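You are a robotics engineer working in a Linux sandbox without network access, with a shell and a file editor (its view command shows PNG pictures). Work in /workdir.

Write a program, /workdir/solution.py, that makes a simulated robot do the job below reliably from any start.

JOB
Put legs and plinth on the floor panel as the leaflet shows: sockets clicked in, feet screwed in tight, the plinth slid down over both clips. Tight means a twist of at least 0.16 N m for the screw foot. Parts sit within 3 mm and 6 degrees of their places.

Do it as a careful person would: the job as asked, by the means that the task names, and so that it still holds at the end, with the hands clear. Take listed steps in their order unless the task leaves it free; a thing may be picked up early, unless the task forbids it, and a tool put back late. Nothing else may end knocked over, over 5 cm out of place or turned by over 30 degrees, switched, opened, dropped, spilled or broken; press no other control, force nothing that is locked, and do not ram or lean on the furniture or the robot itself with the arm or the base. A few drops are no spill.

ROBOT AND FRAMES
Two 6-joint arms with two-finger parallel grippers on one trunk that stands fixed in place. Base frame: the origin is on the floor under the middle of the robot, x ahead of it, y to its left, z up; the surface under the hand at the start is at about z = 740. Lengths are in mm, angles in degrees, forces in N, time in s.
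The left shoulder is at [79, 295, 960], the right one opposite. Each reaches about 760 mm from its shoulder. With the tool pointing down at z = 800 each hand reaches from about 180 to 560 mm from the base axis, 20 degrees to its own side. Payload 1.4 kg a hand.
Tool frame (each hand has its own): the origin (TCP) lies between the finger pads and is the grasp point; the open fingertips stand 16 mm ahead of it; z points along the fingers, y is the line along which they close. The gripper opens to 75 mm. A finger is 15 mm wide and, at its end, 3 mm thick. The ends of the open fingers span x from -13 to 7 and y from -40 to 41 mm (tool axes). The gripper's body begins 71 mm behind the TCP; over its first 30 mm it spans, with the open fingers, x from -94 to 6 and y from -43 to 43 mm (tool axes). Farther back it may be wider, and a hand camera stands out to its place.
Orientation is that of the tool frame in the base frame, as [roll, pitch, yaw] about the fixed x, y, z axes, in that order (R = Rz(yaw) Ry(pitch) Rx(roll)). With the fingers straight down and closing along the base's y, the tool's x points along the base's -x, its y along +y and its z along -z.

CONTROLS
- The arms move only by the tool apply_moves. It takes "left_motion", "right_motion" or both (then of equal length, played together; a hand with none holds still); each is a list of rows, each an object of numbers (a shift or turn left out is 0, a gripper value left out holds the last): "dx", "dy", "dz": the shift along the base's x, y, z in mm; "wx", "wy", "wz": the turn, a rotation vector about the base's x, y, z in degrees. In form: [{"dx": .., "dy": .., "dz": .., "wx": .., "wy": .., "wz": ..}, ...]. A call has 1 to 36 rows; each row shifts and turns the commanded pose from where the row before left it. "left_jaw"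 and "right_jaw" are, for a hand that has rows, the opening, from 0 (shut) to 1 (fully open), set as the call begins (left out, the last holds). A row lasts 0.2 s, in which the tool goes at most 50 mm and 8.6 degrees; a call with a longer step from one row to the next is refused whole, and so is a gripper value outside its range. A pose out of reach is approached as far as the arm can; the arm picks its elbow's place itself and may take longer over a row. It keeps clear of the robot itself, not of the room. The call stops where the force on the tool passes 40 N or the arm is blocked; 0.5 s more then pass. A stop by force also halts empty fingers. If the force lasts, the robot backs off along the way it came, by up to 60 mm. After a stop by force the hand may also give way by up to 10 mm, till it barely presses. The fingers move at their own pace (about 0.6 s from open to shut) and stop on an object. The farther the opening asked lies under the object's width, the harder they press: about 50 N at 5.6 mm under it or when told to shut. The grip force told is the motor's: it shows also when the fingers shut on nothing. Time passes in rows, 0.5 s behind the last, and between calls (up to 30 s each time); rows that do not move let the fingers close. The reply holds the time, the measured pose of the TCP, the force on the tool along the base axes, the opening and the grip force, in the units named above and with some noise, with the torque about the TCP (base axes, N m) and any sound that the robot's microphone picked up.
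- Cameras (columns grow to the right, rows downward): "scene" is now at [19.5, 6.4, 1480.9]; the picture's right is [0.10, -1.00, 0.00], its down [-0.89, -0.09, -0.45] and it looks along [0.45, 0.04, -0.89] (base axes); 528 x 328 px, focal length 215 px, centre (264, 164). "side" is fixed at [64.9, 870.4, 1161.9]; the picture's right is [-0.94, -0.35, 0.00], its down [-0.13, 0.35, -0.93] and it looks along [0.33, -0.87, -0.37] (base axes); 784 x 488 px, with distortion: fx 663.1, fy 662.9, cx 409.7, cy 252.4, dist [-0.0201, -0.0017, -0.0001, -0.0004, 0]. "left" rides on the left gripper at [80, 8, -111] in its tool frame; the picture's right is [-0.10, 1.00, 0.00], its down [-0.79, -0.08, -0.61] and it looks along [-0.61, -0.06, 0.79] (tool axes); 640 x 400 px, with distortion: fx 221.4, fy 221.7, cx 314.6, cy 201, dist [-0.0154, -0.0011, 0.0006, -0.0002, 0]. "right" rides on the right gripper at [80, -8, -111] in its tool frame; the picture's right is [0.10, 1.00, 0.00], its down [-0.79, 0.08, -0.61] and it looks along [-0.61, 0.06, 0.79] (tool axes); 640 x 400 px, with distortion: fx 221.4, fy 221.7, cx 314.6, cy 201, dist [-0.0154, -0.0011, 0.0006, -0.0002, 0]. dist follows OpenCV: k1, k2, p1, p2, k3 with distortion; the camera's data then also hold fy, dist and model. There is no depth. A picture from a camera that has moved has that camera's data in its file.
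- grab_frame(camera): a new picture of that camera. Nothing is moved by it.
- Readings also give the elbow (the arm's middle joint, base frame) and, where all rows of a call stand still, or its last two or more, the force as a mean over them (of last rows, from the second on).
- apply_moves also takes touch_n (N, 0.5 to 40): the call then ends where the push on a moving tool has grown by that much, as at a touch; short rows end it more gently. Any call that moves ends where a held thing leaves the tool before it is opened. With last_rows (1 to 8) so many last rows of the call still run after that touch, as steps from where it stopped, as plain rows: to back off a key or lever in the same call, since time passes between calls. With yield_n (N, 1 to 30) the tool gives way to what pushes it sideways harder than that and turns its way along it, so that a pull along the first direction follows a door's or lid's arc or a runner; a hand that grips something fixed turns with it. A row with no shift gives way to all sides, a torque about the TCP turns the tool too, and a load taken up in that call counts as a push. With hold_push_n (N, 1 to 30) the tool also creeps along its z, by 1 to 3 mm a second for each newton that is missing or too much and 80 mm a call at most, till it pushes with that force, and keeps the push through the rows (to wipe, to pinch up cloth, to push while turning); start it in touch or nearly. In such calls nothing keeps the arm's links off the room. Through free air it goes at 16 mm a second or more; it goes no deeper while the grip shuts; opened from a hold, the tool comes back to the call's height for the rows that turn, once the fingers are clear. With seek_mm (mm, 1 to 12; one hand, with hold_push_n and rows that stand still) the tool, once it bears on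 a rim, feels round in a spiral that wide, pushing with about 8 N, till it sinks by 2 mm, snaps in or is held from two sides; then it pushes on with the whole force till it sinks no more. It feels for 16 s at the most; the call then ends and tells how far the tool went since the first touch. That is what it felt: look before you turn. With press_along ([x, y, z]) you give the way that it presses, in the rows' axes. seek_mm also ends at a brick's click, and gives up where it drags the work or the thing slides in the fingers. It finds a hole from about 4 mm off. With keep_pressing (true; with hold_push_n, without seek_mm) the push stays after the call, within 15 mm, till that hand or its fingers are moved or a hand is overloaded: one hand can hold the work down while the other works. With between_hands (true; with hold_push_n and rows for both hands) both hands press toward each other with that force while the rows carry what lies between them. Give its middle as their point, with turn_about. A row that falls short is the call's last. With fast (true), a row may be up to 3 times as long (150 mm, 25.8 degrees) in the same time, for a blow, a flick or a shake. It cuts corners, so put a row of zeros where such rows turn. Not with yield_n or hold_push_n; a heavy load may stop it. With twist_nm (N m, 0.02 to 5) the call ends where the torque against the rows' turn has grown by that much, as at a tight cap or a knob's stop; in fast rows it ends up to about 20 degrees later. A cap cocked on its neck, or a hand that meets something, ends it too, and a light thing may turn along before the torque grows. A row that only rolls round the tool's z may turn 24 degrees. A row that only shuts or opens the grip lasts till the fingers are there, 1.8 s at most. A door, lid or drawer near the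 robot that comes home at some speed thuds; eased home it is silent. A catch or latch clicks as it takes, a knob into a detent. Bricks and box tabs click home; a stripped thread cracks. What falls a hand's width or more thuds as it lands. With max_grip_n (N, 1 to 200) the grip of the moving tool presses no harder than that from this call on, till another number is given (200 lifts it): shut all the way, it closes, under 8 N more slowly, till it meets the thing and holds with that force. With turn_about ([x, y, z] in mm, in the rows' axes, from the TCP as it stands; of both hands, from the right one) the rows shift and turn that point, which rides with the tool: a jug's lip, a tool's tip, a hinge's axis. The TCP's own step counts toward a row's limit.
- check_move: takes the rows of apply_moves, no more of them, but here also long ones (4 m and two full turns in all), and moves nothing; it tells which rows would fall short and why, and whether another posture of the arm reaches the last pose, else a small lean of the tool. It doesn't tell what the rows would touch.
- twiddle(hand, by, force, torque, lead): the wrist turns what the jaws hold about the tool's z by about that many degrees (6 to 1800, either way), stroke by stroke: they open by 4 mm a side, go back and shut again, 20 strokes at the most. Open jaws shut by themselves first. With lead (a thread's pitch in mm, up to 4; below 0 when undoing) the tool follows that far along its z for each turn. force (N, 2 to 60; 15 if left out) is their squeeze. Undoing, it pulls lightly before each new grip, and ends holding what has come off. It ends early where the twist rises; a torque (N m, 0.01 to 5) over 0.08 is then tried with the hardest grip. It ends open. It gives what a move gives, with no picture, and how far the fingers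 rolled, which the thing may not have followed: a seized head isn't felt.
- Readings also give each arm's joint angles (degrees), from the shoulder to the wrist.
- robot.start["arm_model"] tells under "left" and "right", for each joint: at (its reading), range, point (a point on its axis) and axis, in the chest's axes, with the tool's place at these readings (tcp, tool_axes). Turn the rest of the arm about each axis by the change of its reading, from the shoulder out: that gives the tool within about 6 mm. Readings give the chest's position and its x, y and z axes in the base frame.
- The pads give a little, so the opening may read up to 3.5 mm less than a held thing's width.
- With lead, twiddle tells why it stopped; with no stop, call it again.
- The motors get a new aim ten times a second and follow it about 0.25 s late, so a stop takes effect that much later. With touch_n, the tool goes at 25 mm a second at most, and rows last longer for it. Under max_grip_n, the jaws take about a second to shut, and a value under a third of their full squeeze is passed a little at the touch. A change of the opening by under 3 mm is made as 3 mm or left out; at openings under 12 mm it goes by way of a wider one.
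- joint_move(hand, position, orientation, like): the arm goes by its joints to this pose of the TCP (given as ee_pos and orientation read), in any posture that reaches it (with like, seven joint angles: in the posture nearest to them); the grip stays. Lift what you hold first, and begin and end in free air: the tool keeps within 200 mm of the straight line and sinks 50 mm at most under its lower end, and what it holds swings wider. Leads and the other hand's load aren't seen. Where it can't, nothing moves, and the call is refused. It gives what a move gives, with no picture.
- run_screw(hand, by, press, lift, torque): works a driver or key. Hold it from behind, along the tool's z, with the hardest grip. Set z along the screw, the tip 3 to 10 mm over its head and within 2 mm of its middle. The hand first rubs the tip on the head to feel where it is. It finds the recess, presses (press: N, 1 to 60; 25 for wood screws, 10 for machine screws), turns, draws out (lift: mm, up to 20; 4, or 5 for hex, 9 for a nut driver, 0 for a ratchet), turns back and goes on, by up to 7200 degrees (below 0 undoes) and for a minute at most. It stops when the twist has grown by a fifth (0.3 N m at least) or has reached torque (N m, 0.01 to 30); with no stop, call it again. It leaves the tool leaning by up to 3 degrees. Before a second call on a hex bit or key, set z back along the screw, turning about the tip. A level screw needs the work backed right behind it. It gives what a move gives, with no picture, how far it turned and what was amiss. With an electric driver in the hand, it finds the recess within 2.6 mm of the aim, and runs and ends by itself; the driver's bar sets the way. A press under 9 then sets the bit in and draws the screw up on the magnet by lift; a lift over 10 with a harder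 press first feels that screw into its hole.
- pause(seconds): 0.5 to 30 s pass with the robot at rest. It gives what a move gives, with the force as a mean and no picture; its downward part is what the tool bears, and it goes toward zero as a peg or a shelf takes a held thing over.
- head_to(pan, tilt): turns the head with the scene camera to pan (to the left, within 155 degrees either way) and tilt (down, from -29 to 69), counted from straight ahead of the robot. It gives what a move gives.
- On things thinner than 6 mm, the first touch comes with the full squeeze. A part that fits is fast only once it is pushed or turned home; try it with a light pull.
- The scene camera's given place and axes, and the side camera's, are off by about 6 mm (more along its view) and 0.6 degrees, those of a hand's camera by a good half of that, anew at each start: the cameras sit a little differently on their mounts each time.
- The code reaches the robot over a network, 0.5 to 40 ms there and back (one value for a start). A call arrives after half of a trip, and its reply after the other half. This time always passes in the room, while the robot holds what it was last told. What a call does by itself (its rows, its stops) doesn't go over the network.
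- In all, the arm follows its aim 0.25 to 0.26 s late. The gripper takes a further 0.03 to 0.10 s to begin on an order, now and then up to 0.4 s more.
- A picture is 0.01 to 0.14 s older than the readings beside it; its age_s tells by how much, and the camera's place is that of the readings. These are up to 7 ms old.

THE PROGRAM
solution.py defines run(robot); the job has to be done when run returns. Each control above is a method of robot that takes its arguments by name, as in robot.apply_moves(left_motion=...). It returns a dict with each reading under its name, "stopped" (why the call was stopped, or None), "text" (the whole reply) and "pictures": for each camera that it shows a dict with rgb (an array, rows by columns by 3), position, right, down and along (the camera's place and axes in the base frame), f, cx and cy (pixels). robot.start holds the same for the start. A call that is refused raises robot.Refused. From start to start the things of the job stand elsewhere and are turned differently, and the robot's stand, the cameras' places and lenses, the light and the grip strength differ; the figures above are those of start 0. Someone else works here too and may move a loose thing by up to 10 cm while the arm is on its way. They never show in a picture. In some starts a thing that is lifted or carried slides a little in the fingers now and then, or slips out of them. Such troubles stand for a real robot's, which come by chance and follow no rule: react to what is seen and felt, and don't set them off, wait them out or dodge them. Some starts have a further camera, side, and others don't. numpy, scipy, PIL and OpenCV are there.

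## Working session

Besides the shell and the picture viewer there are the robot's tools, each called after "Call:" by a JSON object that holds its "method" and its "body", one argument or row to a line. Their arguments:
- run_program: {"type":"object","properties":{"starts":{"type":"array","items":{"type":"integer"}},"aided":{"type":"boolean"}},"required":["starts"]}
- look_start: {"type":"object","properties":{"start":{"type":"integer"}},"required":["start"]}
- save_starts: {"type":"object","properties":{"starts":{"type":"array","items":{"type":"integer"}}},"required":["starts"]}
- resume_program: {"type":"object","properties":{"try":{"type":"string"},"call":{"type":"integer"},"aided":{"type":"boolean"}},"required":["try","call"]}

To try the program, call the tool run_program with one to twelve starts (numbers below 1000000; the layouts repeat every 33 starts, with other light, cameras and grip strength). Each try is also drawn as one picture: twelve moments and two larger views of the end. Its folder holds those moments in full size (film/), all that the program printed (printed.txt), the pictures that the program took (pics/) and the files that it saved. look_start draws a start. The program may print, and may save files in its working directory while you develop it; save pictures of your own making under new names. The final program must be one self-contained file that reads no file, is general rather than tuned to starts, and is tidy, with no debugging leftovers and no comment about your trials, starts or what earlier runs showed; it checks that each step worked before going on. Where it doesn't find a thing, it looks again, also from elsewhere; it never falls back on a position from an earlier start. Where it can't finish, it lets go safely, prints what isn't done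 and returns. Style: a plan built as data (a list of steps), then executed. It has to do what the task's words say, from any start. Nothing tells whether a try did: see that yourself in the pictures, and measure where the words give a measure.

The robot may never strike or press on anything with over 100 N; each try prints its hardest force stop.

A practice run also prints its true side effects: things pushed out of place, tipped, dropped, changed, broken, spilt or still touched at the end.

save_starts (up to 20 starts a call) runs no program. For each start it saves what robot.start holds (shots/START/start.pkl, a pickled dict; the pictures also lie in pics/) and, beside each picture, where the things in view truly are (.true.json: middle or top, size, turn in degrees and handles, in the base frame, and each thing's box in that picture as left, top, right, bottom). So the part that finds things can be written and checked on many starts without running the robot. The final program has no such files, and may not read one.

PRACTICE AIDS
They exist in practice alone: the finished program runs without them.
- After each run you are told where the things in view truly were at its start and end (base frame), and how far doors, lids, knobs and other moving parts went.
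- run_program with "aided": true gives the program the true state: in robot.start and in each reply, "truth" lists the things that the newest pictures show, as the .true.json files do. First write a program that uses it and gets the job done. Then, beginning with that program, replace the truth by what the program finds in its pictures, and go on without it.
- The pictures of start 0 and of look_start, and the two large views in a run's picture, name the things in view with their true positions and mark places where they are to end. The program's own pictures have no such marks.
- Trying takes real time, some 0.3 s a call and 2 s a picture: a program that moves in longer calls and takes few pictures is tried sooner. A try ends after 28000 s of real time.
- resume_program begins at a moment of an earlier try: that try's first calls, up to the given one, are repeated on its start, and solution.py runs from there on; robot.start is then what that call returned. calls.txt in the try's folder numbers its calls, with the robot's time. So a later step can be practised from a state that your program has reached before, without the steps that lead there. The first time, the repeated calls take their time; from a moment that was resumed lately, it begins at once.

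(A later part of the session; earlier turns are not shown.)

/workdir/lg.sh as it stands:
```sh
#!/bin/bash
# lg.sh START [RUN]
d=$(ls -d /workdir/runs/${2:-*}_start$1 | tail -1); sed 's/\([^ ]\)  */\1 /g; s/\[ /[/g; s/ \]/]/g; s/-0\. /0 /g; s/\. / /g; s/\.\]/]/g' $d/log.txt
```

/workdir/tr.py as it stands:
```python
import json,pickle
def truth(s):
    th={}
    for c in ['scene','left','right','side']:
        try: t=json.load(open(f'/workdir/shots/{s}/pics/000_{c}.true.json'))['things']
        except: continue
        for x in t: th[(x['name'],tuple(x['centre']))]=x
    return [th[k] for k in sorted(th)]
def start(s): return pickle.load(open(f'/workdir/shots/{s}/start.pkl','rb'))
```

```bash
cd /workdir && ./lg.sh 32 024 | cut -c1-210 | head -150
```

```text
== find the panel and the parts #0 t=0 real=0
free_hands( ) #0
calibrate #61 <[368.7 49.5 758] y-90 t0> (88s)
survey #61 panel <[368.7 49.5 758] y-90 t0> missing []
      foot<[269.9 -286 748.6] y86 t3>
      tube<[223.5 381.6 747.8] y-170 t0>
      socket<[365.1 393 759.4] y21 t0>
      foot<[263.7 -197.1 748.6] y135 t3>
      socket<[349.1 505.1 751.1] y-89 t24>
      foot<[354.6 -282.7 748.6] y160 t2>
      tube<[379 241 748.1] y-78 t0>
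      foot<[351.8 -194.7 748.8] y-156 t2>
      tube<[562.9 320.1 740.1] y131 t1>
      socket<[507.9 471.4 757.7] y-126 t23>
      socket<[456 362.8 760.7] y-13 t0>
      tube<[385 303.4 749.2] y158 t1>
      clip<[465.1 -286.5 749.4] y-172 t1>
      clip<[579.2 -211.6 740.5] y-43 t1>
      plinth<[362.7 -372.8 748.7] y-178 t0> (115s)
== put in socket 3 #61 t=112.3 real=115
put_in( socket 3 ) #61
 plan_move #61 Move(3.4 left w38 at goal [-3 -5 -60] <[268.6 154.4 758] y-90 t0> last)
 plan_move #61 Move(5.1 left w38 at goal [3 5 -60] <[268.6 154.4 758] y-90 t0> last)
 plan_move #61 Move(8.0 left w38 at goal [-31 -18 -117] <[268.6 154.4 758] y90 t0> last)
 plan_move #61 Move(4.3 left w38 at goal [-5 -9 -60] <[268.6 154.4 758] y-90 t0> last)
 choose_part #61 socket<[365.1 393 759.4] y21 t0> Move(3.4 left w38 at goal [-3 -5 -60] <[268.6 154.4 758] y-90 t0> last)
 confirm #64 True socket<[364.7 392.8 761.1] y21 t1> 0.69/249[0 0 2 0 0 0] 0.34/233[0 0 1 0 0 16] TRUE d[9 -1 2] y-159 t0
 take #70 o36.2 e[0.3 0.6 0.1 0.2 0.1 0.2] tool [2 -5 51]
 lift_off #72 0.69/239[-2 1 0 0 0 0] TRUE d[8 0 1] y-159 t0
 plan_move #72 Move(1.9 left w38 at goal [-2 -5 -60] <[268.6 154.4 758] y-90 t0> last)
 sight #74 0.74/238[0 0 0 0 0 0] P0.70/214[0 0 1 0 0 0] e[0 0.1 28.5 0.2 -0.5 0.4] F[0.3 0.4 0]
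 sight #76 0.73/238[0 0 0 0 0 0] P0.67/210[1 1 1 0 0 0] e[-0.4 0.6 18.3 0.2 -0.1 -0.2] F[-0.1 -0.1 0.4]
 stir #80 6 e[0.6 -0.9 0 0.2 -0.2 -0.2] F[0.4 -0.8 3.6]
 sight #81 0.72/238[0 0 0 0 0 0] P0.66/208[0 0 0 0 0 0] e[-0.5 0.2 7.2 0.3 -0.2 -0.1] F[0.4 -0.8 3.6]
   !! #86 None snap
 sight #89 0.75/238[0 0 0 0 0 0] P0.67/207[0 0 1 0 0 0] e[-0.5 0.2 2.3 -0.5 -0.4 -0.1] F[0.3 -0.6 0]
 click_in #89 True (9s)
 sits #94 True socket 3 P0.70/229[0 0 1 0 0 0] 0.69/252[-1 0 2 0 0 0] TRUE d[9 0 -1] y90 t1
== put in socket 4 #94 t=183.3 real=180
put_in( socket 4 ) #94
 plan_move #94 Move(5.7 left w38 at goal [-3 -5 -60] <[270.3 -54.7 758] y90 t0> last)
 plan_move #94 Move(7.4 left w38 at goal [-31 -18 -117] <[270.3 -54.7 758] y90 t0> last)
 plan_move #94 Move(4.9 left w38 at goal [-5 -9 -60] <[270.3 -54.7 758] y-90 t0> last)
 choose_part #94 socket<[456 362.8 760.7] y-13 t0> Move(4.9 left w38 at goal [-5 -9 -60] <[270.3 -54.7 758] y-90 t0> last)
 confirm #96 True socket<[454.9 364.1 761.7] y-12 t1> 0.65/250[-1 1 1 -1 0 0] 0.30/249[-1 2 1 0 0 1] TRUE d[8 0 1] y-13 t0
 take #102 o36.4 e[0 -0.5 -2.1 -0.5 0 0.1] tool [0 -10 18] (7s)
 lift_off #104 0.70/231[-2 1 0 -1 0 1] TRUE d[8 0 1] y-12 t1
 plan_move #104 Move(3.0 left w38 at goal [-5 -9 -60] <[270.3 -54.7 758] y-90 t0> last)
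 sight #106 0.74/231[0 0 0 0 0 0] P0.85/100[-1 -1 0 0 0 0] e[0.3 2 30.9 -0.7 -0.2 0.4] F[0.6 -0.2 -0.5]
 sight #108 0.77/230[0 0 0 0 0 0] P0.84/98[0 0 0 0 0 0] e[0.2 0.9 20.2 -0.3 0 -0] F[-0.9 0.5 0]
 stir #112 6 e[0.9 -0.8 0.6 0.1 -0.5 0.1] F[1.5 -2.4 3.1]
 stir #113 8 e[1.1 -1.2 -0.3 0.1 -0.3 0.1] F[1.7 -1.3 2.3]
 sight #114 0.78/230[0 0 0 0 0 0] P0.85/95[0 0 0 0 0 0] e[-0.5 0.1 6.5 0.2 -0.4 -0.1] F[1.7 -1.3 2.3]
   !! #117 None snap
 sight #120 0.79/230[0 0 0 0 0 0] P0.85/95[0 0 0 0 0 0] e[-0.6 0.2 1.9 0 -0.4 -0.1] F[1.2 -0.5 -1.1]
 click_in #120 True (9s)
 sits #125 True socket 4 P0.85/115[0 0 0 0 0 0] 0.74/250[-1 0 2 0 -1 0] TRUE d[9 0 -1] y-90 t1
== put in socket 1 #125 t=227.8 real=236
put_in( socket 1 ) #125
 plan_move #125 Move(5.7 left w38 at goal [8 -14 60] <[448.9 155 758] y-90 t0> last)
 plan_move #125 Move(7.1 left w38 at goal [16 -27 59] <[448.9 155 758] y-90 t0> last)
 choose_part #125 socket<[349.1 505.1 751.1] y-89 t24> Move(5.7 left w38 at goal [8 -14 60] <[448.9 155 758] y-90 t0> last)
 confirm #127 True socket<[348.4 506.2 752.4] y-88 t24> 0.56/233[-1 1 1 0 0 0] 0.28/231[0 1 2 -1 6 17] TRUE d[8 0 1] y-88 t23
 take #131 o36.1 e[1.5 -0.3 -0.7 0 0.2 0.1] tool [-13 -1 63]
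 lift_off #133 0.55/233[-3 -1 -1 1 0 0] TRUE d[9 0 2] y-88 t23
 plan_move #133 Move(3.3 left w38 at goal [7 -13 60] <[448.9 155 758] y-90 t0> last)
 sight #135 0.59/233[0 0 0 0 0 0] P0.89/66[-1 0 0 0 0 0] e[2.2 1.1 28.4 0 0.1 0.1] F[0.2 -0.5 -0.1]
 sight #137 0.58/233[0 0 0 0 0 0] P0.89/59[0 0 0 0 0 0] e[1.1 1.4 17.6 -0.3 -0.1 0.1] F[-0.7 0.5 0.1]
 stir #141 6 e[-0.9 0.2 0.5 0.4 0.3 0.1] F[0.4 -0.6 4.6]
 stir #142 8 e[-0.6 0.6 -1.3 0.5 0.5 0.1] F[1.3 0.1 3.7]
 sight #143 0.57/233[0 0 0 0 0 0] P0.87/60[0 1 1 0 0 0] e[0.6 0.4 5.3 0.6 0.5 -0] F[1.3 0.1 3.7]
   !! #146 None snap
 sight #149 0.58/233[0 0 0 0 0 0] P0.87/59[0 0 0 0 0 0] e[0.1 0 1.2 0.1 0.7 0] F[-1.3 0.1 1.5]
 click_in #149 True (6s)
 sits #154 True socket 1 P0.88/91[0 -1 0 0 0 0] 0.60/255[0 -1 2 -1 1 0] TRUE d[9 0 -0] y-90 t1
== put in socket 2 #154 t=270.8 real=284
put_in( socket 2 ) #154
 plan_move #154 Move(11.2 left w38 at goal [-31 -18 -117] <[449.4 -55.2 758] y90 t0> last)
 choose_part #154 socket<[507.9 471.4 757.7] y-126 t23> Move(11.2 left w38 at goal [-31 -18 -117] <[449.4 -55.2 758] y90 t0> last)
 confirm #156 True socket<[509.1 472.2 756] y-125 t22> 0.62/217[1 1 -2 0 -1 0] 0.34/218[2 0 -2 5 1 14] TRUE d[9 -1 0] y-126 t22
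 take #162 o36.1 e[-0.5 0 -1.6 -0.1 0.2 0.1] tool [1 -7 23]
 lift_off #164 0.62/213[-1 1 0 0 0 0] TRUE d[9 0 1] y-126 t23
 plan_move #164 Move(8.2 left w38 at goal [-31 -18 -116] <[449.4 -55.2 758] y90 t0> last)
 sight #166 0.63/213[0 0 0 0 0 0] P0.78/88[-1 1 2 0 0 0] e[0.5 1.7 29.2 -0.6 -0.4 0.7] F[0.4 -0.2 -0.5]
 sight #168 0.63/213[0 0 0 0 0 0] P0.83/73[-1 -1 1 0 0 0] e[-0.5 2.9 19.4 -0.3 0 0.2] F[0.8 0.5 -0.8]
 stir #172 6 e[1.3 0.3 2.4 0.4 -0.1 0.3] F[3.4 -1.3 5.4] (6s)
 stir #173 8 e[1.8 -0.8 2.4 0.2 -0.3 0.1] F[1.5 -1.3 5.5] (6s)
 stir #174 10 e[0.7 -2.6 2.9 0.1 -0.6 0] F[4.1 -1.8 4.5] (6s)
 stir #175 10 e[2.3 -2.7 2 -0.5 -0.7 -0.2] F[0.9 -0.4 4.4]
 stir #176 10 e[1.4 -3.3 0.4 -0.7 0.5 2.1] F[-0.9 -0.3 2.9]
 stir #177 12 e[0.5 -4.2 -2.1 -0.6 -0.5 -0.1] F[2.8 -1.3 1.8]
 sight #178 0.63/212[0 0 0 0 0 0] P0.91/58[0 0 0 0 0 0] e[-0.4 -1.7 5.2 -0.3 -0.6 0] F[2.8 -1.3 1.8]
   !! #183 None snap
 sight #186 0.66/213[0 0 0 0 0 0] P0.90/60[0 -1 0 0 0 0] e[-0.3 -1.1 0.9 -0.7 -0.8 0.1] F[-4.9 2.9 -0.1]
 click_in #186 True (12s)
 sits #191 True socket 2 P0.88/102[2 1 0 0 0 0] 0.77/241[0 0 1 -1 -1 0] TRUE d[9 1 -1] y90 t1
== put in tube 1 #191 t=334.2 real=369
put_in( tube 1 ) #191
 plan_move #191 Move(3.2 left w33 at goal [0 0 -15] <[448.8 155.7 764] y150 t0> last)
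 plan_move #191 Move(3.5 left w33 at goal [-7 -9 -75] <[448.8 155.7 764] y-90 t0> last)
 plan_move #191 Move(4.0 left w33 at goal [-5 -20 -30] <[448.8 155.7 764] y90 t0> last)
 plan_move #191 Move(3.5 left w33 at goal [0 0 45] <[448.8 155.7 764] y150 t0> last)
 choose_part #191 tube<[223.5 381.6 747.8] y-170 t0> Move(3.2 left w33 at goal [0 0 -15] <[448.8 155.7 764] y150 t0> last)
 confirm #193 True tube<[225.1 382.7 748.1] y-160 t1> 0.67/125[2 1 0 0 0 10] 0.36/124[4 4 0 -1 -1 17] TRUE d[10 0 -1] y129 t0
 plan_move #193 Move(3.2 left w33 at goal [0 0 -30] <[448.8 155.7 764] y150 t0> last)
 confirm #195 True tube<[225.3 381.8 748.1] y-160 t1> 0.61/124[0 -1 0 0 0 1] 0.34/124[1 0 1 0 -2 9] TRUE d[10 0 -1] y129 t0
 take #200 o31.9 e[0.9 0.5 0.6 -0.1 -0.1 0] tool [0 -1 20]
 lift_off #202 0.62/153[1 1 1 0 -1 -9] TRUE d[9 0 -0] y128 t1
 plan_move #202 Move(1.8 left w33 at goal [1 0 -81] <[448.8 155.7 764] y90 t0> last)
 sight #204 0.64/154[0 1 0 0 0 -2] P0.70/215[0 -1 0 0 0 0] e[-1.8 5.2 41 -0.3 0.2 -1.7] F[-0.4 0.7 0.9]
 sight #206 0.63/154[0 0 0 0 0 0] P0.71/216[0 0 0 0 0 0] e[-1.4 3.3 27.7 -0.1 -0.4 -0.2] F[0 0 -0.7]
 sight #210 0.64/138[0 0 0 0 0 0] P0.72/214[-1 0 0 0 0 0] e[0.8 -0.9 14.2 -0.3 -0.2 0.2] F[0.6 0.6 0.5]
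 work_down #211 True e[1.6 -1.8 0.2 -0.1 0 0] F[1.4 -0.5 2.9]
 sits #216 True tube 1 P0.66/236[1 1 0 0 0 0] 0.80/97[1 0 0 0 1 0] TRUE d[8 0 -0] y29 t1
== put in tube 2 #216 t=372.3 real=411
put_in( tube 2 ) #216
 plan_move #216 Move(5.7 left w33 at goal [-16 -16 -89] <[449.2 -54.9 764] y-90 t0> last)
 plan_move #216 Move(5.7 left w33 at goal [-8 -19 -44] <[449.2 -54.9 764] y90 t0> last)
 plan_move #216 Move(5.5 left w33 at goal [0 -20 0] <[449.2 -54.9 764] y90 t0> last)
 choose_part #216 tube<[385 303.4 749.2] y158 t1> Move(5.5 left w33 at goal [0 -20 0] <[449.2 -54.9 764] y90 t0> last)
 confirm #218 True tube<[385.1 307.7 748.2] y162 t1> 0.64/146[0 4 -1 1 0 4] 0.34/150[0 2 2 2 -1 7] TRUE d[9 2 -1] y161 t0
 take #224 o32.0 e[1.6 0.1 -0.2 0.1 -0.1 0.1] tool [13 -18 71]
 lift_off #226 0.60/164[-3 -1 1 0 0 -1] TRUE d[8 2 0] y161 t1
 plan_move #226 Move(2.9 left w33 at goal [-11 -18 -58] <[449.2 -54.9 764] y30 t0> last)
 sight #228 0.60/164[0 0 0 0 0 0] P0.89/74[-1 -1 0 0 0 0] e[-1.6 5 32.9 0.5 0 -0] F[0.7 -0.7 -0.3]
 sight #230 0.60/164[0 0 0 0 0 0] P0.88/73[-1 0 0 0 0 0] e[-0.3 2.4 27.4 0 -0.3 -0.1] F[0.6 0.6 -0.3]
 stir #233 6 e[0.3 1.2 2.6 0.2 0.3 0.5] F[3.7 -2.1 5.9] (7s)
 stir #234 7 e[2.4 -0.1 0.5 0.4 -0.4 0.1] F[1.7 -1.7 4.2] (8s)
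 stir #235 7 e[0.2 0.7 -5.5 0.6 0.4 2.6] F[1.3 -2.6 2.3] (6s)
 sight #236 0.61/143[1 -3 0 -3 -1 0] P0.89/70[0 0 0 0 0 0] e[0.4 -0.9 11.3 -1.9 -0.7 -5.2] F[1.3 -2.6 2.3]
 stir #239 5 e[2 -0.6 0.8 0 0 0.3] F[1.4 -1.7 4.8] (7s)
 work_down #239 True e[2 -0.6 -0.2 0 0 0.3] F[1.4 -1.7 4.8] (15s)
 sits #244 True tube 2 P0.89/84[1 1 0 0 0 0] 0.69/108[0 1 -1 1 0 0] TRUE d[10 0 -1] y28 t0
== put in tube 3 #244 t=424.5 real=485
put_in( tube 3 ) #244
 plan_move #244 Move(2.8 left w33 at goal [-5 -9 -60] <[269 154.9 764] y-90 t0> last)
 plan_move #244 Move(4.4 left w33 at goal [-4 -9 -45] <[269 154.9 764] y90 t0> last)
 choose_part #244 tube<[379 241 748.1] y-78 t0> Move(2.8 left w33 at goal [-5 -9 -60] <[269 154.9 764] y-90 t0> last)
 confirm #246 True tube<[379.4 241.4 747.8] y-79 t0> 0.62/136[0 0 0 0 0 -1] 0.29/128[2 1 0 -2 -1 -7] TRUE d[9 0 -1] y-81 t0
 take #252 o32.2 e[0.1 -0.2 -0.2 0 0 -0] tool [-4 -10 -49] (6s)
 lift_off #254 0.58/154[2 -1 1 -1 1 -2] TRUE d[10 -1 0] y-81 t2
 plan_move #254 Move(1.4 left w33 at goal [-3 -9 -58] <[269 154.9 764] y-90 t0> last)
 sight #256 0.60/155[0 0 0 0 0 0] P0.75/220[-1 0 0 0 0 0] e[-0.7 0.6 37.3 -0.4 0 -0.1] F[0.1 1 -0.2]
 sight #258 0.58/155[0 0 0 0 0 0] P0.74/218[0 0 0 0 0 0] e[-1.1 0.9 27.2 -0.4 0 -0.2] F[0.5 -0.2 0.2]
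 stir #262 6 e[-1.9 1.6 2.4 0.6 0.5 0.1] F[0.9 -1.2 6] (9s)
 stir #263 7 e[-0.5 0.9 2.3 0.4 0.4 0.3] F[0.3 -0.9 5.1] (8s)
 stir #264 7 e[-1.1 -1.4 2.4 0 0.5 0.4] F[1.2 -0.6 6.7] (8s)
 stir #265 8 e[0.7 -1.7 -4.9 -0.2 0.4 0.1] F[1.2 -0.2 0] (8s)
 sight #266 0.59/138[0 0 0 0 0 0] P0.74/217[0 0 1 0 0 0] e[0 -0.8 12.1 -0.1 0 0.2] F[1.2 -0.2 0]
 work_down #267 True e[1.2 -1 0.1 -0.1 0.2 -0.1] F[0.2 0.6 3.2]
```

```bash
cd /workdir && ./lg.sh 32 024 | cut -c1-190 | sed -n '152,290p' | grep -v plan_move; cat mos.py o_cal.py
```

```text
== put in tube 4 #272 t=469.6 real=557
put_in( tube 4 ) #272
 choose_part #272 tube<[562.9 320.1 740.1] y131 t1> Move(4.3 left w33 at goal [-10 -18 -59] <[270 -54.5 764] y90 t0> last)
 confirm #274 True tube<[563.1 319.5 738.1] y132 t1> 0.70/143[0 -1 -2 -1 1 1] 0.41/140[0 1 1 -2 -1 -3] TRUE d[10 0 -2] y-108 t0
 take #279 o32.1 e[-0.3 0 -1 0 0.1 0.1] tool [-3 -20 -18]
 lift_off #281 0.60/158[1 1 2 0 0 0] TRUE d[10 0 -1] y-108 t1
 sight #283 0.63/158[0 1 1 0 0 0] P0.82/90[-1 -1 0 0 0 0] e[0.7 3.7 34.6 0.5 0.2 0.3] F[0.4 -0.1 -1.6]
 sight #285 0.62/158[0 0 0 0 0 0] P0.80/87[0 0 0 0 0 0] e[-0.6 1.9 27.7 -0.3 -0.2 0.3] F[0.4 -0.3 0.3]
 sight #289 0.65/140[0 0 0 0 0 0] P0.82/85[0 0 0 0 0 0] e[-0.1 -0.5 13.1 0.2 0 0.1] F[1.7 -0.7 -0.2]
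 work_down #290 True e[1.6 -1.3 0.4 0.2 -0.1 0] F[0 -0.1 3.3]
 sits #295 True tube 4 P0.83/113[0 0 0 0 0 0] 0.64/107[0 0 0 1 -1 0] TRUE d[9 -1 -1] y-150 t1
== put in clip 1 #295 t=501.6 real=597
put_in( clip 1 ) #295
 choose_part #295 clip<[465.1 -286.5 749.4] y-172 t1> Move(10.0 right w42 at goal [16 -27 59] <[447.8 154.4 784] y-90 t0> last)
 confirm #298 True clip<[467 -285.6 747.9] y-171 t1> 0.76/169[2 1 -2 0 -1 1] TRUE d[11 0 -1] y8 t0
 take #302 o40.9 e[-0.4 0.1 0 0.1 0.1 -0.1] tool [-6 -30 -21]
 lift_off #304 0.73/119[2 -1 1 0 0 -1] TRUE d[13 -1 -1] y8 t1
 sight #306 0.74/119[0 0 0 0 0 0] P0.89/65[0 0 0 0 0 0] e[-0.4 -1.7 89.1 -0.1 -0.1 -0] F[0.4 0.1 -0.4]
 sight #308 0.77/119[0 0 0 0 0 0] P0.88/66[0 0 0 0 0 0] e[0.1 -1.2 78.6 -0.1 -0.1 0] F[-1.2 -1 -1]
 stir #311 6 e[-0.2 0.2 1.6 0.3 0 0.2] F[-1.7 -3.8 2.4] (11s)
 stir #312 8 e[-0.4 1.3 1.4 0.7 0.1 0.3] F[-3.1 -3.3 3] (10s)
 stir #313 10 e[0.3 1.4 -6.8 0.4 0.4 0.2] F[2 2.4 0.6] (11s)
 sight #314 0.74/120[0 0 0 2 -1 0] P0.89/67[-1 0 0 0 0 0] e[1 0 60.3 2 -0.6 -0] F[2 2.4 0.6]
 stir #316 5 e[3.9 6.5 12.9 1.9 -1.1 0.2] F[-4.2 -4.8 4.3] (10s)
 stir #317 8 e[0.5 1.7 -1 0.8 -0.2 0] F[-1.1 -1.6 2.9] (10s)
 stir #318 8 e[2.3 6.2 12.3 1.8 -1 0.1] F[-2.1 -3.1 4.7] (10s)
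 stir #319 8 e[-2.2 0.1 -26.6 -0.4 0.4 0.2] F[-2.1 -2.5 0.6] (12s)
 work_down #319 True e[-2.2 0.1 1.1 -0.4 0.4 0.2] F[-2.1 -2.5 0.6] (46s)
 sight #320 0.80/77[0 0 0 1 -1 0] P0.89/62[-1 -1 -1 0 0 0] e[-0.7 -0.6 2.5 0.4 -0.4 0.2] F[-2.1 -2.5 0.6]
 sits #325 True clip 1 P0.89/64[1 0 0 0 0 0] 0.60/95[1 1 -1 -1 1 1] TRUE d[8 -2 0] y90 t0
== put in clip 2 #325 t=564.6 real=719
put_in( clip 2 ) #325
 choose_part #325 clip<[579.2 -211.6 740.5] y-43 t1> Move(8.9 right w42 at goal [-6 -35 -19] <[446.9 -56.5 784] y-90 t0> last)
 confirm #327 True clip<[580.9 -210.7 738.4] y-43 t1> 0.78/155[2 1 -2 0 -1 0] TRUE d[11 1 -2] y137 t0
 take #332 o40.3 e[1 0 -0.1 -0.1 -0.3 0.1] tool [9 -35 26]
 lift_off #334 0.72/140[2 1 1 0 0 0] TRUE d[12 1 -0] y137 t0
 sight #336 0.71/139[0 0 0 0 0 -1] P0.82/63[1 2 0 0 0 0] e[-2 -2.4 90.5 0.5 0.2 -0.7] F[-0.4 -0.2 0.9]
 sight #338 0.70/140[0 0 0 0 0 0] P0.82/65[0 0 0 0 0 0] e[0 -0.4 79.9 0.4 -0.2 -0.3] F[0 -0.1 0.5]
 stir #341 6 e[-3.1 -2.2 -9.1 -0.1 0.6 0.2] F[0.5 -0.5 -0.2] (13s)
 sight #342 0.66/140[0 0 0 0 0 0] P0.80/68[-1 0 0 0 0 0] e[-3.1 -1.8 58 -0.2 0.4 0.6] F[0.5 -0.5 -0.2]
 work_down #346 True e[4.5 1.2 0.8 0.4 -1.1 0] F[0.5 0.7 2] (26s)
 sight #347 0.86/24[0 0 0 0 0 0] P0.74/65[0 1 0 0 0 0] e[0.6 -0.6 0.2 0.2 -0.8 0.5] F[0.5 0.7 2]
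 sits #352 True clip 2 P0.81/65[1 -1 0 0 0 0] 0.72/64[1 -1 0 1 1 0] TRUE d[9 1 -0] y90 t1
== put in the plinth #352 t=605.8 real=797
hang_plinth( the plinth ) #352
 choose_part #352 plinth<[362.7 -372.8 748.7] y-178 t0> Move(7.6 right w16 at goal [24 -23 88] <[485.9 51.1 758] y-90 t0> last)
 confirm #354 True plinth<[363 -373 748.9] y-179 t1> 0.89/139[0 0 0 1 0 0] 0.80/170[0 -2 0 1 0 0] 0.82/150[1 -1 0 1 0 0] 0.78/171[1 0 0 1 0 0] TRUE d[10 -2 -0] y2 t0
 take #360 o15.8 e[-0.2 0.4 -0.8 0 0.1 0.2] tool [1 -30 1]
 lift_off #362 0.80/75[0 -1 1 0 0 0] TRUE d[9 -1 1] y1 t1
 sight #366 0.70/191[1 0 0 0 0 0] P0.51/139[1 -2 1 0 0 0] P0.51/138[1 -2 1 0 0 0] e[-0.2 -3.2 39.1 -0.6 2 0.1] F[-1 -0.7 -1.7]
 sight #371 0.64/178[0 1 -1 0 0 0] P0.60/138[0 0 1 0 0 0] e[13.7 0.1 27 -0.1 -0.1 -0] F[0.1 0.9 -3.1]
 stir #377 5 e[-2.5 1.6 -1.3 0 0.6 -0.2] F[3.5 0.7 -1] (17s)
 work_down #377 True e[-2.5 1.6 -0.3 0 0.6 -0.2] F[3.5 0.7 -1] (33s)
 sight #380 0.78/171[1 -2 0 0 0 0] P0.58/98[0 0 1 0 0 0] e[-1.2 -1.4 -0.3 -0.3 0.2 -0.3] F[-0.8 -1 -2.3]
 sight #383 0.77/171[0 0 0 0 0 0] P0.58/98[0 0 1 0 0 0] e[-0.9 -1.4 0 -0.4 0.3 -0.3] F[-1.4 -1.2 -2.7]
 sight #386 0.75/171[0 0 0 0 0 0] P0.58/98[0 0 1 0 0 0] e[0.7 -0.5 -0.1 -0.4 0.3 -0.3] F[-0.9 -1.2 -2.3]
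 sits #391 True the plinth P0.58/98[0 0 1 0 0 0] 0.79/183[1 0 -1 0 0 0] TRUE d[11 0 1] y90 t0
== put in foot 1 #391 t=660.8 real=941
put_in( foot 1 ) #391
 choose_part #391 foot<[263.7 -197.1 748.6] y135 t3> Move(5.5 left w54 at goal [-4 -20 -25] <[448.6 154.2 838] y170 t0> last)
 confirm #394 True foot<[264.1 -195.3 749.8] y134 t3> 0.70/107[0 2 1 1 0 -1] TRUE d[9 1 -0] y-88 t0
 take #400 o52.9 e[0.1 1.7 -3.1 0.2 0.2 0] tool [-10 -15 -60]
 lift_off #402 0.51/113[2 0 1 -1 0 1] TRUE d[9 1 1] y-88 t0
 sight #404 0.53/110[3 -1 -2 -1 -3 -1] P0.67/77[0 1 0 0 0 0] e[2.6 -1.7 28 -0.4 -2.5 -0.6] F[0.7 0 -1]
 sight #406 0.51/110[0 0 0 0 0 0] P0.67/78[0 0 0 0 0 0] e[-0.7 0.4 23.2 -0.1 -0.6 -0.1] F[-0.3 0.2 0.2]
 sight #410 0.55/95[0 0 0 0 0 0] P0.66/70[0 0 0 0 0 0] e[-3 2.4 7.7 0.4 1 0.6] F[-0.4 -0.3 0.2]
 work_down #411 True e[1.5 -0.5 -0.4 -0.3 0.1 0.1] F[0.3 -0.7 2.7] (7s)
 sits #416 True foot 1 P0.65/78[0 0 0 0 0 0] 0.62/94[0 1 0 1 2 0] TRUE d[8 1 0] y-53 t0
== screw foot 1 tight #416 t=699.2 real=991
tighten( foot 1 ) #416
 choose_stroke #416 Stroke(left 10 70 -90)
SETBACK the floor panel isn't where it was
== find the panel and the parts #418 t=704.3 real=995
free_hands( ) #418
sits #431 True the plinth P0.95/38[0 0 0 0 0 0] P0.63/964[0 -1 0 0 0 0] 0.67/897[-1 -1 0 0 -1 0] TRUE d[11 1 0] y90 t0
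sits #431 True tube 4 0.58/395[0 1 0 1 -1 0] TRUE d[10 0 -0] y-150 t1
sits #431 True tube 3 0.65/356[-1 1 0 1 0 1] TRUE d[9 0 -1] y-90 t1
confirm #457 True foot<[267.6 -285.1 749.1] y87 t1> 0.60/267[-2 1 0 2 4 0] TRUE d[9 -1 -1] y-89 t0
confirm #457 True foot<[355 -281.5 748.2] y160 t2> 0.74/271[0 1 0 1 0 0] TRUE d[10 -1 -2] y-89 t0
confirm #457 True foot<[351.4 -194.4 750.2] y-156 t2> 0.65/259[0 0 1 0 0 0] TRUE d[9 -1 0] y-89 t0
survey #457 panel <[368.5 49.4 758] y-90 t0> missing []
      foot<[267.6 -285.1 749.1] y87 t1>
      foot<[355 -281.5 748.2] y160 t2>
      foot<[351.4 -194.4 750.2] y-156 t2> (54s)
== screw foot 1 tight #457 t=779.9 real=1049
tighten( foot 1 ) #457
 choose_stroke #457 Stroke(left 10 70 -90)
SETBACK the floor panel isn't where it was
== find the panel and the parts #459 t=786.1 real=1053
free_hands( ) #459
sits #472 True the plinth P0.95/37[0 -1 0 0 0 0] P0.60/972[0 1 0 0 0 0] 0.67/860[0 0 -1 0 0 0] TRUE d[11 2 -0] y90 t0
sits #472 True tube 4 0.55/373[0 -1 0 0 -1 0] TRUE d[10 0 -1] y-150 t1
sits #472 True tube 3 0.54/403[-1 1 0 1 0 -1] TRUE d[9 0 -1] y-90 t1
confirm #498 True foot<[267.4 -284.2 748.2] y86 t3> 0.70/283[0 1 -1 0 1 -1] TRUE d[9 0 -2] y-89 t0
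confirm #498 True foot<[354.8 -281.5 748.2] y162 t2> 0.75/345[0 0 0 0 0 1] TRUE d[10 -1 -2] y-89 t0
confirm #498 True foot<[352.5 -193.7 749.2] y-156 t2> 0.66/287[1 1 -1 1 -1 0] TRUE d[10 0 -1] y-89 t0
survey #498 panel <[368.5 50.3 758] y-90 t0> missing []
      foot<[267.4 -284.2 748.2] y86 t3>
      foot<[354.8 -281.5 748.2] y162 t2>
      foot<[352.5 -193.7 749.2] y-156 t2> (57s)
== screw foot 1 tight #498 t=861.2 real=1110
tighten( foot 1 ) #498
 choose_stroke #498 Stroke(left 10 70 -90)
SETBACK the floor panel isn't where it was
== find the panel and the parts #500 t=867.5 real=1115
free_hands( ) #500
sits #513 True the plinth P0.95/38[0 -1 0 0 0 0] P0.65/1078[0 -1 1 0 0 0] 0.60/813[-1 0 0 0 -1 0] TRUE d[11 1 1] y90 t0
sits #513 True tube 4 0.56/375[-1 0 -1 1 -1 0] TRUE d[10 -1 0] y-150 t1
sits #513 True tube 3 0.60/362[0 0 0 0 -1 0] TRUE d[10 -1 -1] y-90 t1
confirm #538 True foot<[267.4 -284.1 747.6] y87 t3> 0.70/339[0 0 -1 0 0 1] TRUE d[9 0 -2] y-89 t0
confirm #538 True foot<[355.2 -281.6 747.8] y162 t2> 0.76/300[0 0 0 0 0 0] TRUE d[10 -1 -2] y-89 t0
confirm #538 True foot<[353 -194.4 747.9] y-156 t1> 0.63/300[1 -1 -1 -1 0 0] TRUE d[10 -1 -2] y-89 t0
survey #538 panel <[368.8 49.2 758] y-90 t0> missing []
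      foot<[267.4 -284.1 747.6] y87 t3>
      foot<[355.2 -281.6 747.8] y162 t2>
      foot<[353 -194.4 747.9] y-156 t1> (57s)
== screw foot 1 tight #538 t=941.0 real=1172
tighten( foot 1 ) #538
 choose_stroke #538 Stroke(left 10 70 -90)
SETBACK the floor panel isn't where it was
== find the panel and the parts #540 t=947.7 real=1177
free_hands( ) #540
sits #554 True the plinth P0.94/38[0 0 0 0 0 0] P0.74/931[0 0 1 0 0 0] 0.63/927[-1 -1 0 0 -1 0] TRUE d[11 1 1] y90 t0
sits #554 True tube 4 0.57/517[-1 0 -1 1 -1 1] TRUE d[10 0 0] y-150 t1
sits #554 True tube 3 0.59/351[0 -1 0 0 -1 1] TRUE d[10 0 -1] y-90 t1
import sys,cv2,numpy as np,glob
def mos(files,cols=3,scale=1,crop=None,out='v/a.png'):
    ims=[]
    for f in files:
        i=cv2.imread(f) if isinstance(f,str) else f
        if isinstance(f,str):
            if 'left' in f or 'right' in f: i=i[::-1,::-1]
            if crop: i=i[crop[1]:crop[3],crop[0]:crop[2]]
        i=cv2.resize(i,None,fx=scale,fy=scale,interpolation=cv2.INTER_CUBIC)
        if isinstance(f,str): cv2.putText(i,f.split('/')[-1][:-4],(3,14),0,.5,(0,0,255),1)
        ims.append(i)
    H=max(i.shape[0] for i in ims);W=max(i.shape[1] for i in ims);rows=-(-len(ims)//cols);M=np.zeros((H*rows,W*cols,3),np.uint8)
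    for k,i in enumerate(ims):M[k//cols*H:k//cols*H+i.shape[0],k%cols*W:k%cols*W+i.shape[1]]=i
    cv2.imwrite(out,M)
if __name__=='__main__':
    run=sys.argv[1];ids=sys.argv[2].split(',');cols=int(sys.argv[3]);sc=float(sys.argv[4]);crop=list(map(int,sys.argv[5].split(','))) if len(sys.argv)>5 and sys.argv[5]!='-' else None
    mos([glob.glob(f'runs/{run}/pics/{int(i):03d}_*.png')[0] for i in ids],cols,sc,crop,sys.argv[6] if len(sys.argv)>6 else 'v/a.png')
def find_loose(bench, views):
    checkpoint(bench); raise KeyboardInterrupt
_Bench.find_loose = find_loose
```

```bash
cd /workdir && python3 -c "
import tr,collections
c=collections.Counter()
for s in range(33):
    for t in tr.truth(s): c[t['name']]+=1
print(c)
for t in tr.truth(0): print({k:v for k,v in t.items() if k!='box'})
"; ls runs | tr '\n' ' '
```

```text
Counter({'leg socket': 132, 'leg tube': 132, 'screw foot': 132, 'plinth clip': 66, 'floor panel': 33, 'short plinth': 33})
{'name': 'floor panel', 'centre': [418.0, -4.0, 749.0], 'size': [298.0, 300.0, 18.0], 'yaw': -92.0, 'tilt': 0, 'foot_top_z': [740.0, 758.0]}
{'name': 'leg socket', 'centre': [295.0, 308.0, 768.0], 'size': [54.0, 70.0, 36.0], 'yaw': -90.0, 'tilt': 0, 'foot_top_z': [750.0, 786.0]}
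{'name': 'leg socket', 'centre': [346.0, 405.0, 767.0], 'size': [54.0, 70.0, 36.0], 'yaw': -156.0, 'tilt': 23, 'foot_top_z': [740.0, 794.0]}
{'name': 'leg socket', 'centre': [404.0, 303.0, 768.0], 'size': [54.0, 70.0, 36.0], 'yaw': 12.0, 'tilt': 0, 'foot_top_z': [750.0, 786.0]}
{'name': 'leg socket', 'centre': [482.0, 408.0, 767.0], 'size': [54.0, 70.0, 36.0], 'yaw': -50.0, 'tilt': 3, 'foot_top_z': [748.0, 787.0]}
{'name': 'leg tube', 'centre': [217.0, 418.0, 794.0], 'size': [33.0, 33.0, 90.0], 'yaw': -140.0, 'tilt': 0, 'foot_top_z': [749.0, 839.0]}
{'name': 'leg tube', 'centre': [324.0, 222.0, 795.0], 'size': [33.0, 33.0, 90.0], 'yaw': -90.0, 'tilt': 0, 'foot_top_z': [750.0, 840.0]}
{'name': 'leg tube', 'centre': [396.0, 222.0, 795.0], 'size': [33.0, 33.0, 90.0], 'yaw': -90.0, 'tilt': 0, 'foot_top_z': [750.0, 840.0]}
{'name': 'leg tube', 'centre': [553.0, 254.0, 785.0], 'size': [33.0, 33.0, 90.0], 'yaw': 9.0, 'tilt': 0, 'foot_top_z': [740.0, 830.0]}
{'name': 'plinth clip', 'centre': [512.0, -229.0, 756.0], 'size': [42.0, 58.0, 14.0], 'yaw': 141.0, 'tilt': 21, 'foot_top_z': [737.0, 774.0]}
{'name': 'plinth clip', 'centre': [523.0, -325.0, 753.0], 'size': [42.0, 58.0, 14.0], 'yaw': 41.0, 'tilt': 14, 'foot_top_z': [738.0, 768.0]}
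{'name': 'screw foot', 'centre': [268.0, -223.0, 771.0], 'size': [54.0, 54.0, 42.0], 'yaw': -90.0, 'tilt': 0, 'foot_top_z': [750.0, 792.0]}
{'name': 'screw foot', 'centre': [313.0, -313.0, 770.0], 'size': [54.0, 54.0, 42.0], 'yaw': -83.0, 'tilt': 2, 'foot_top_z': [748.0, 792.0]}
{'name': 'screw foot', 'centre': [355.0, -223.0, 771.0], 'size': [54.0, 54.0, 42.0], 'yaw': -90.0, 'tilt': 0, 'foot_top_z': [750.0, 792.0]}
{'name': 'screw foot', 'centre': [414.0, -304.0, 770.0], 'size': [54.0, 54.0, 42.0], 'yaw': -173.0, 'tilt': 0, 'foot_top_z': [749.0, 791.0]}
{'name': 'short plinth', 'centre': [360.0, -403.0, 799.0], 'size': [298.0, 25.0, 100.0], 'yaw': 0.0, 'tilt': 0, 'foot_top_z': [749.0, 849.0]}
002_start1 004_start0 005_start0 005_start1 005_start8 006_start0 007_start1 008_start0 008_start20 008_start23 008_start4 008_start9 009_start0 010_start0 011_start0 011_start4 012_start32 013_start32 014_start32 015_start32 016_start32 017_start32 018_start32 019_start32 020_start32 021_start32 022_start32 023_start32 024_start0 024_start32 025_start1 025_start10 025_start11 025_start12 025_start2 025_start3 025_start4 025_start5 025_start6 025_start7 025_start8 025_start9 026_start13 026_start14 026_start15 026_start16 026_start17 026_start19 026_start20 026_start23 026_start24 026_start28 026_start29 026_start30 
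```

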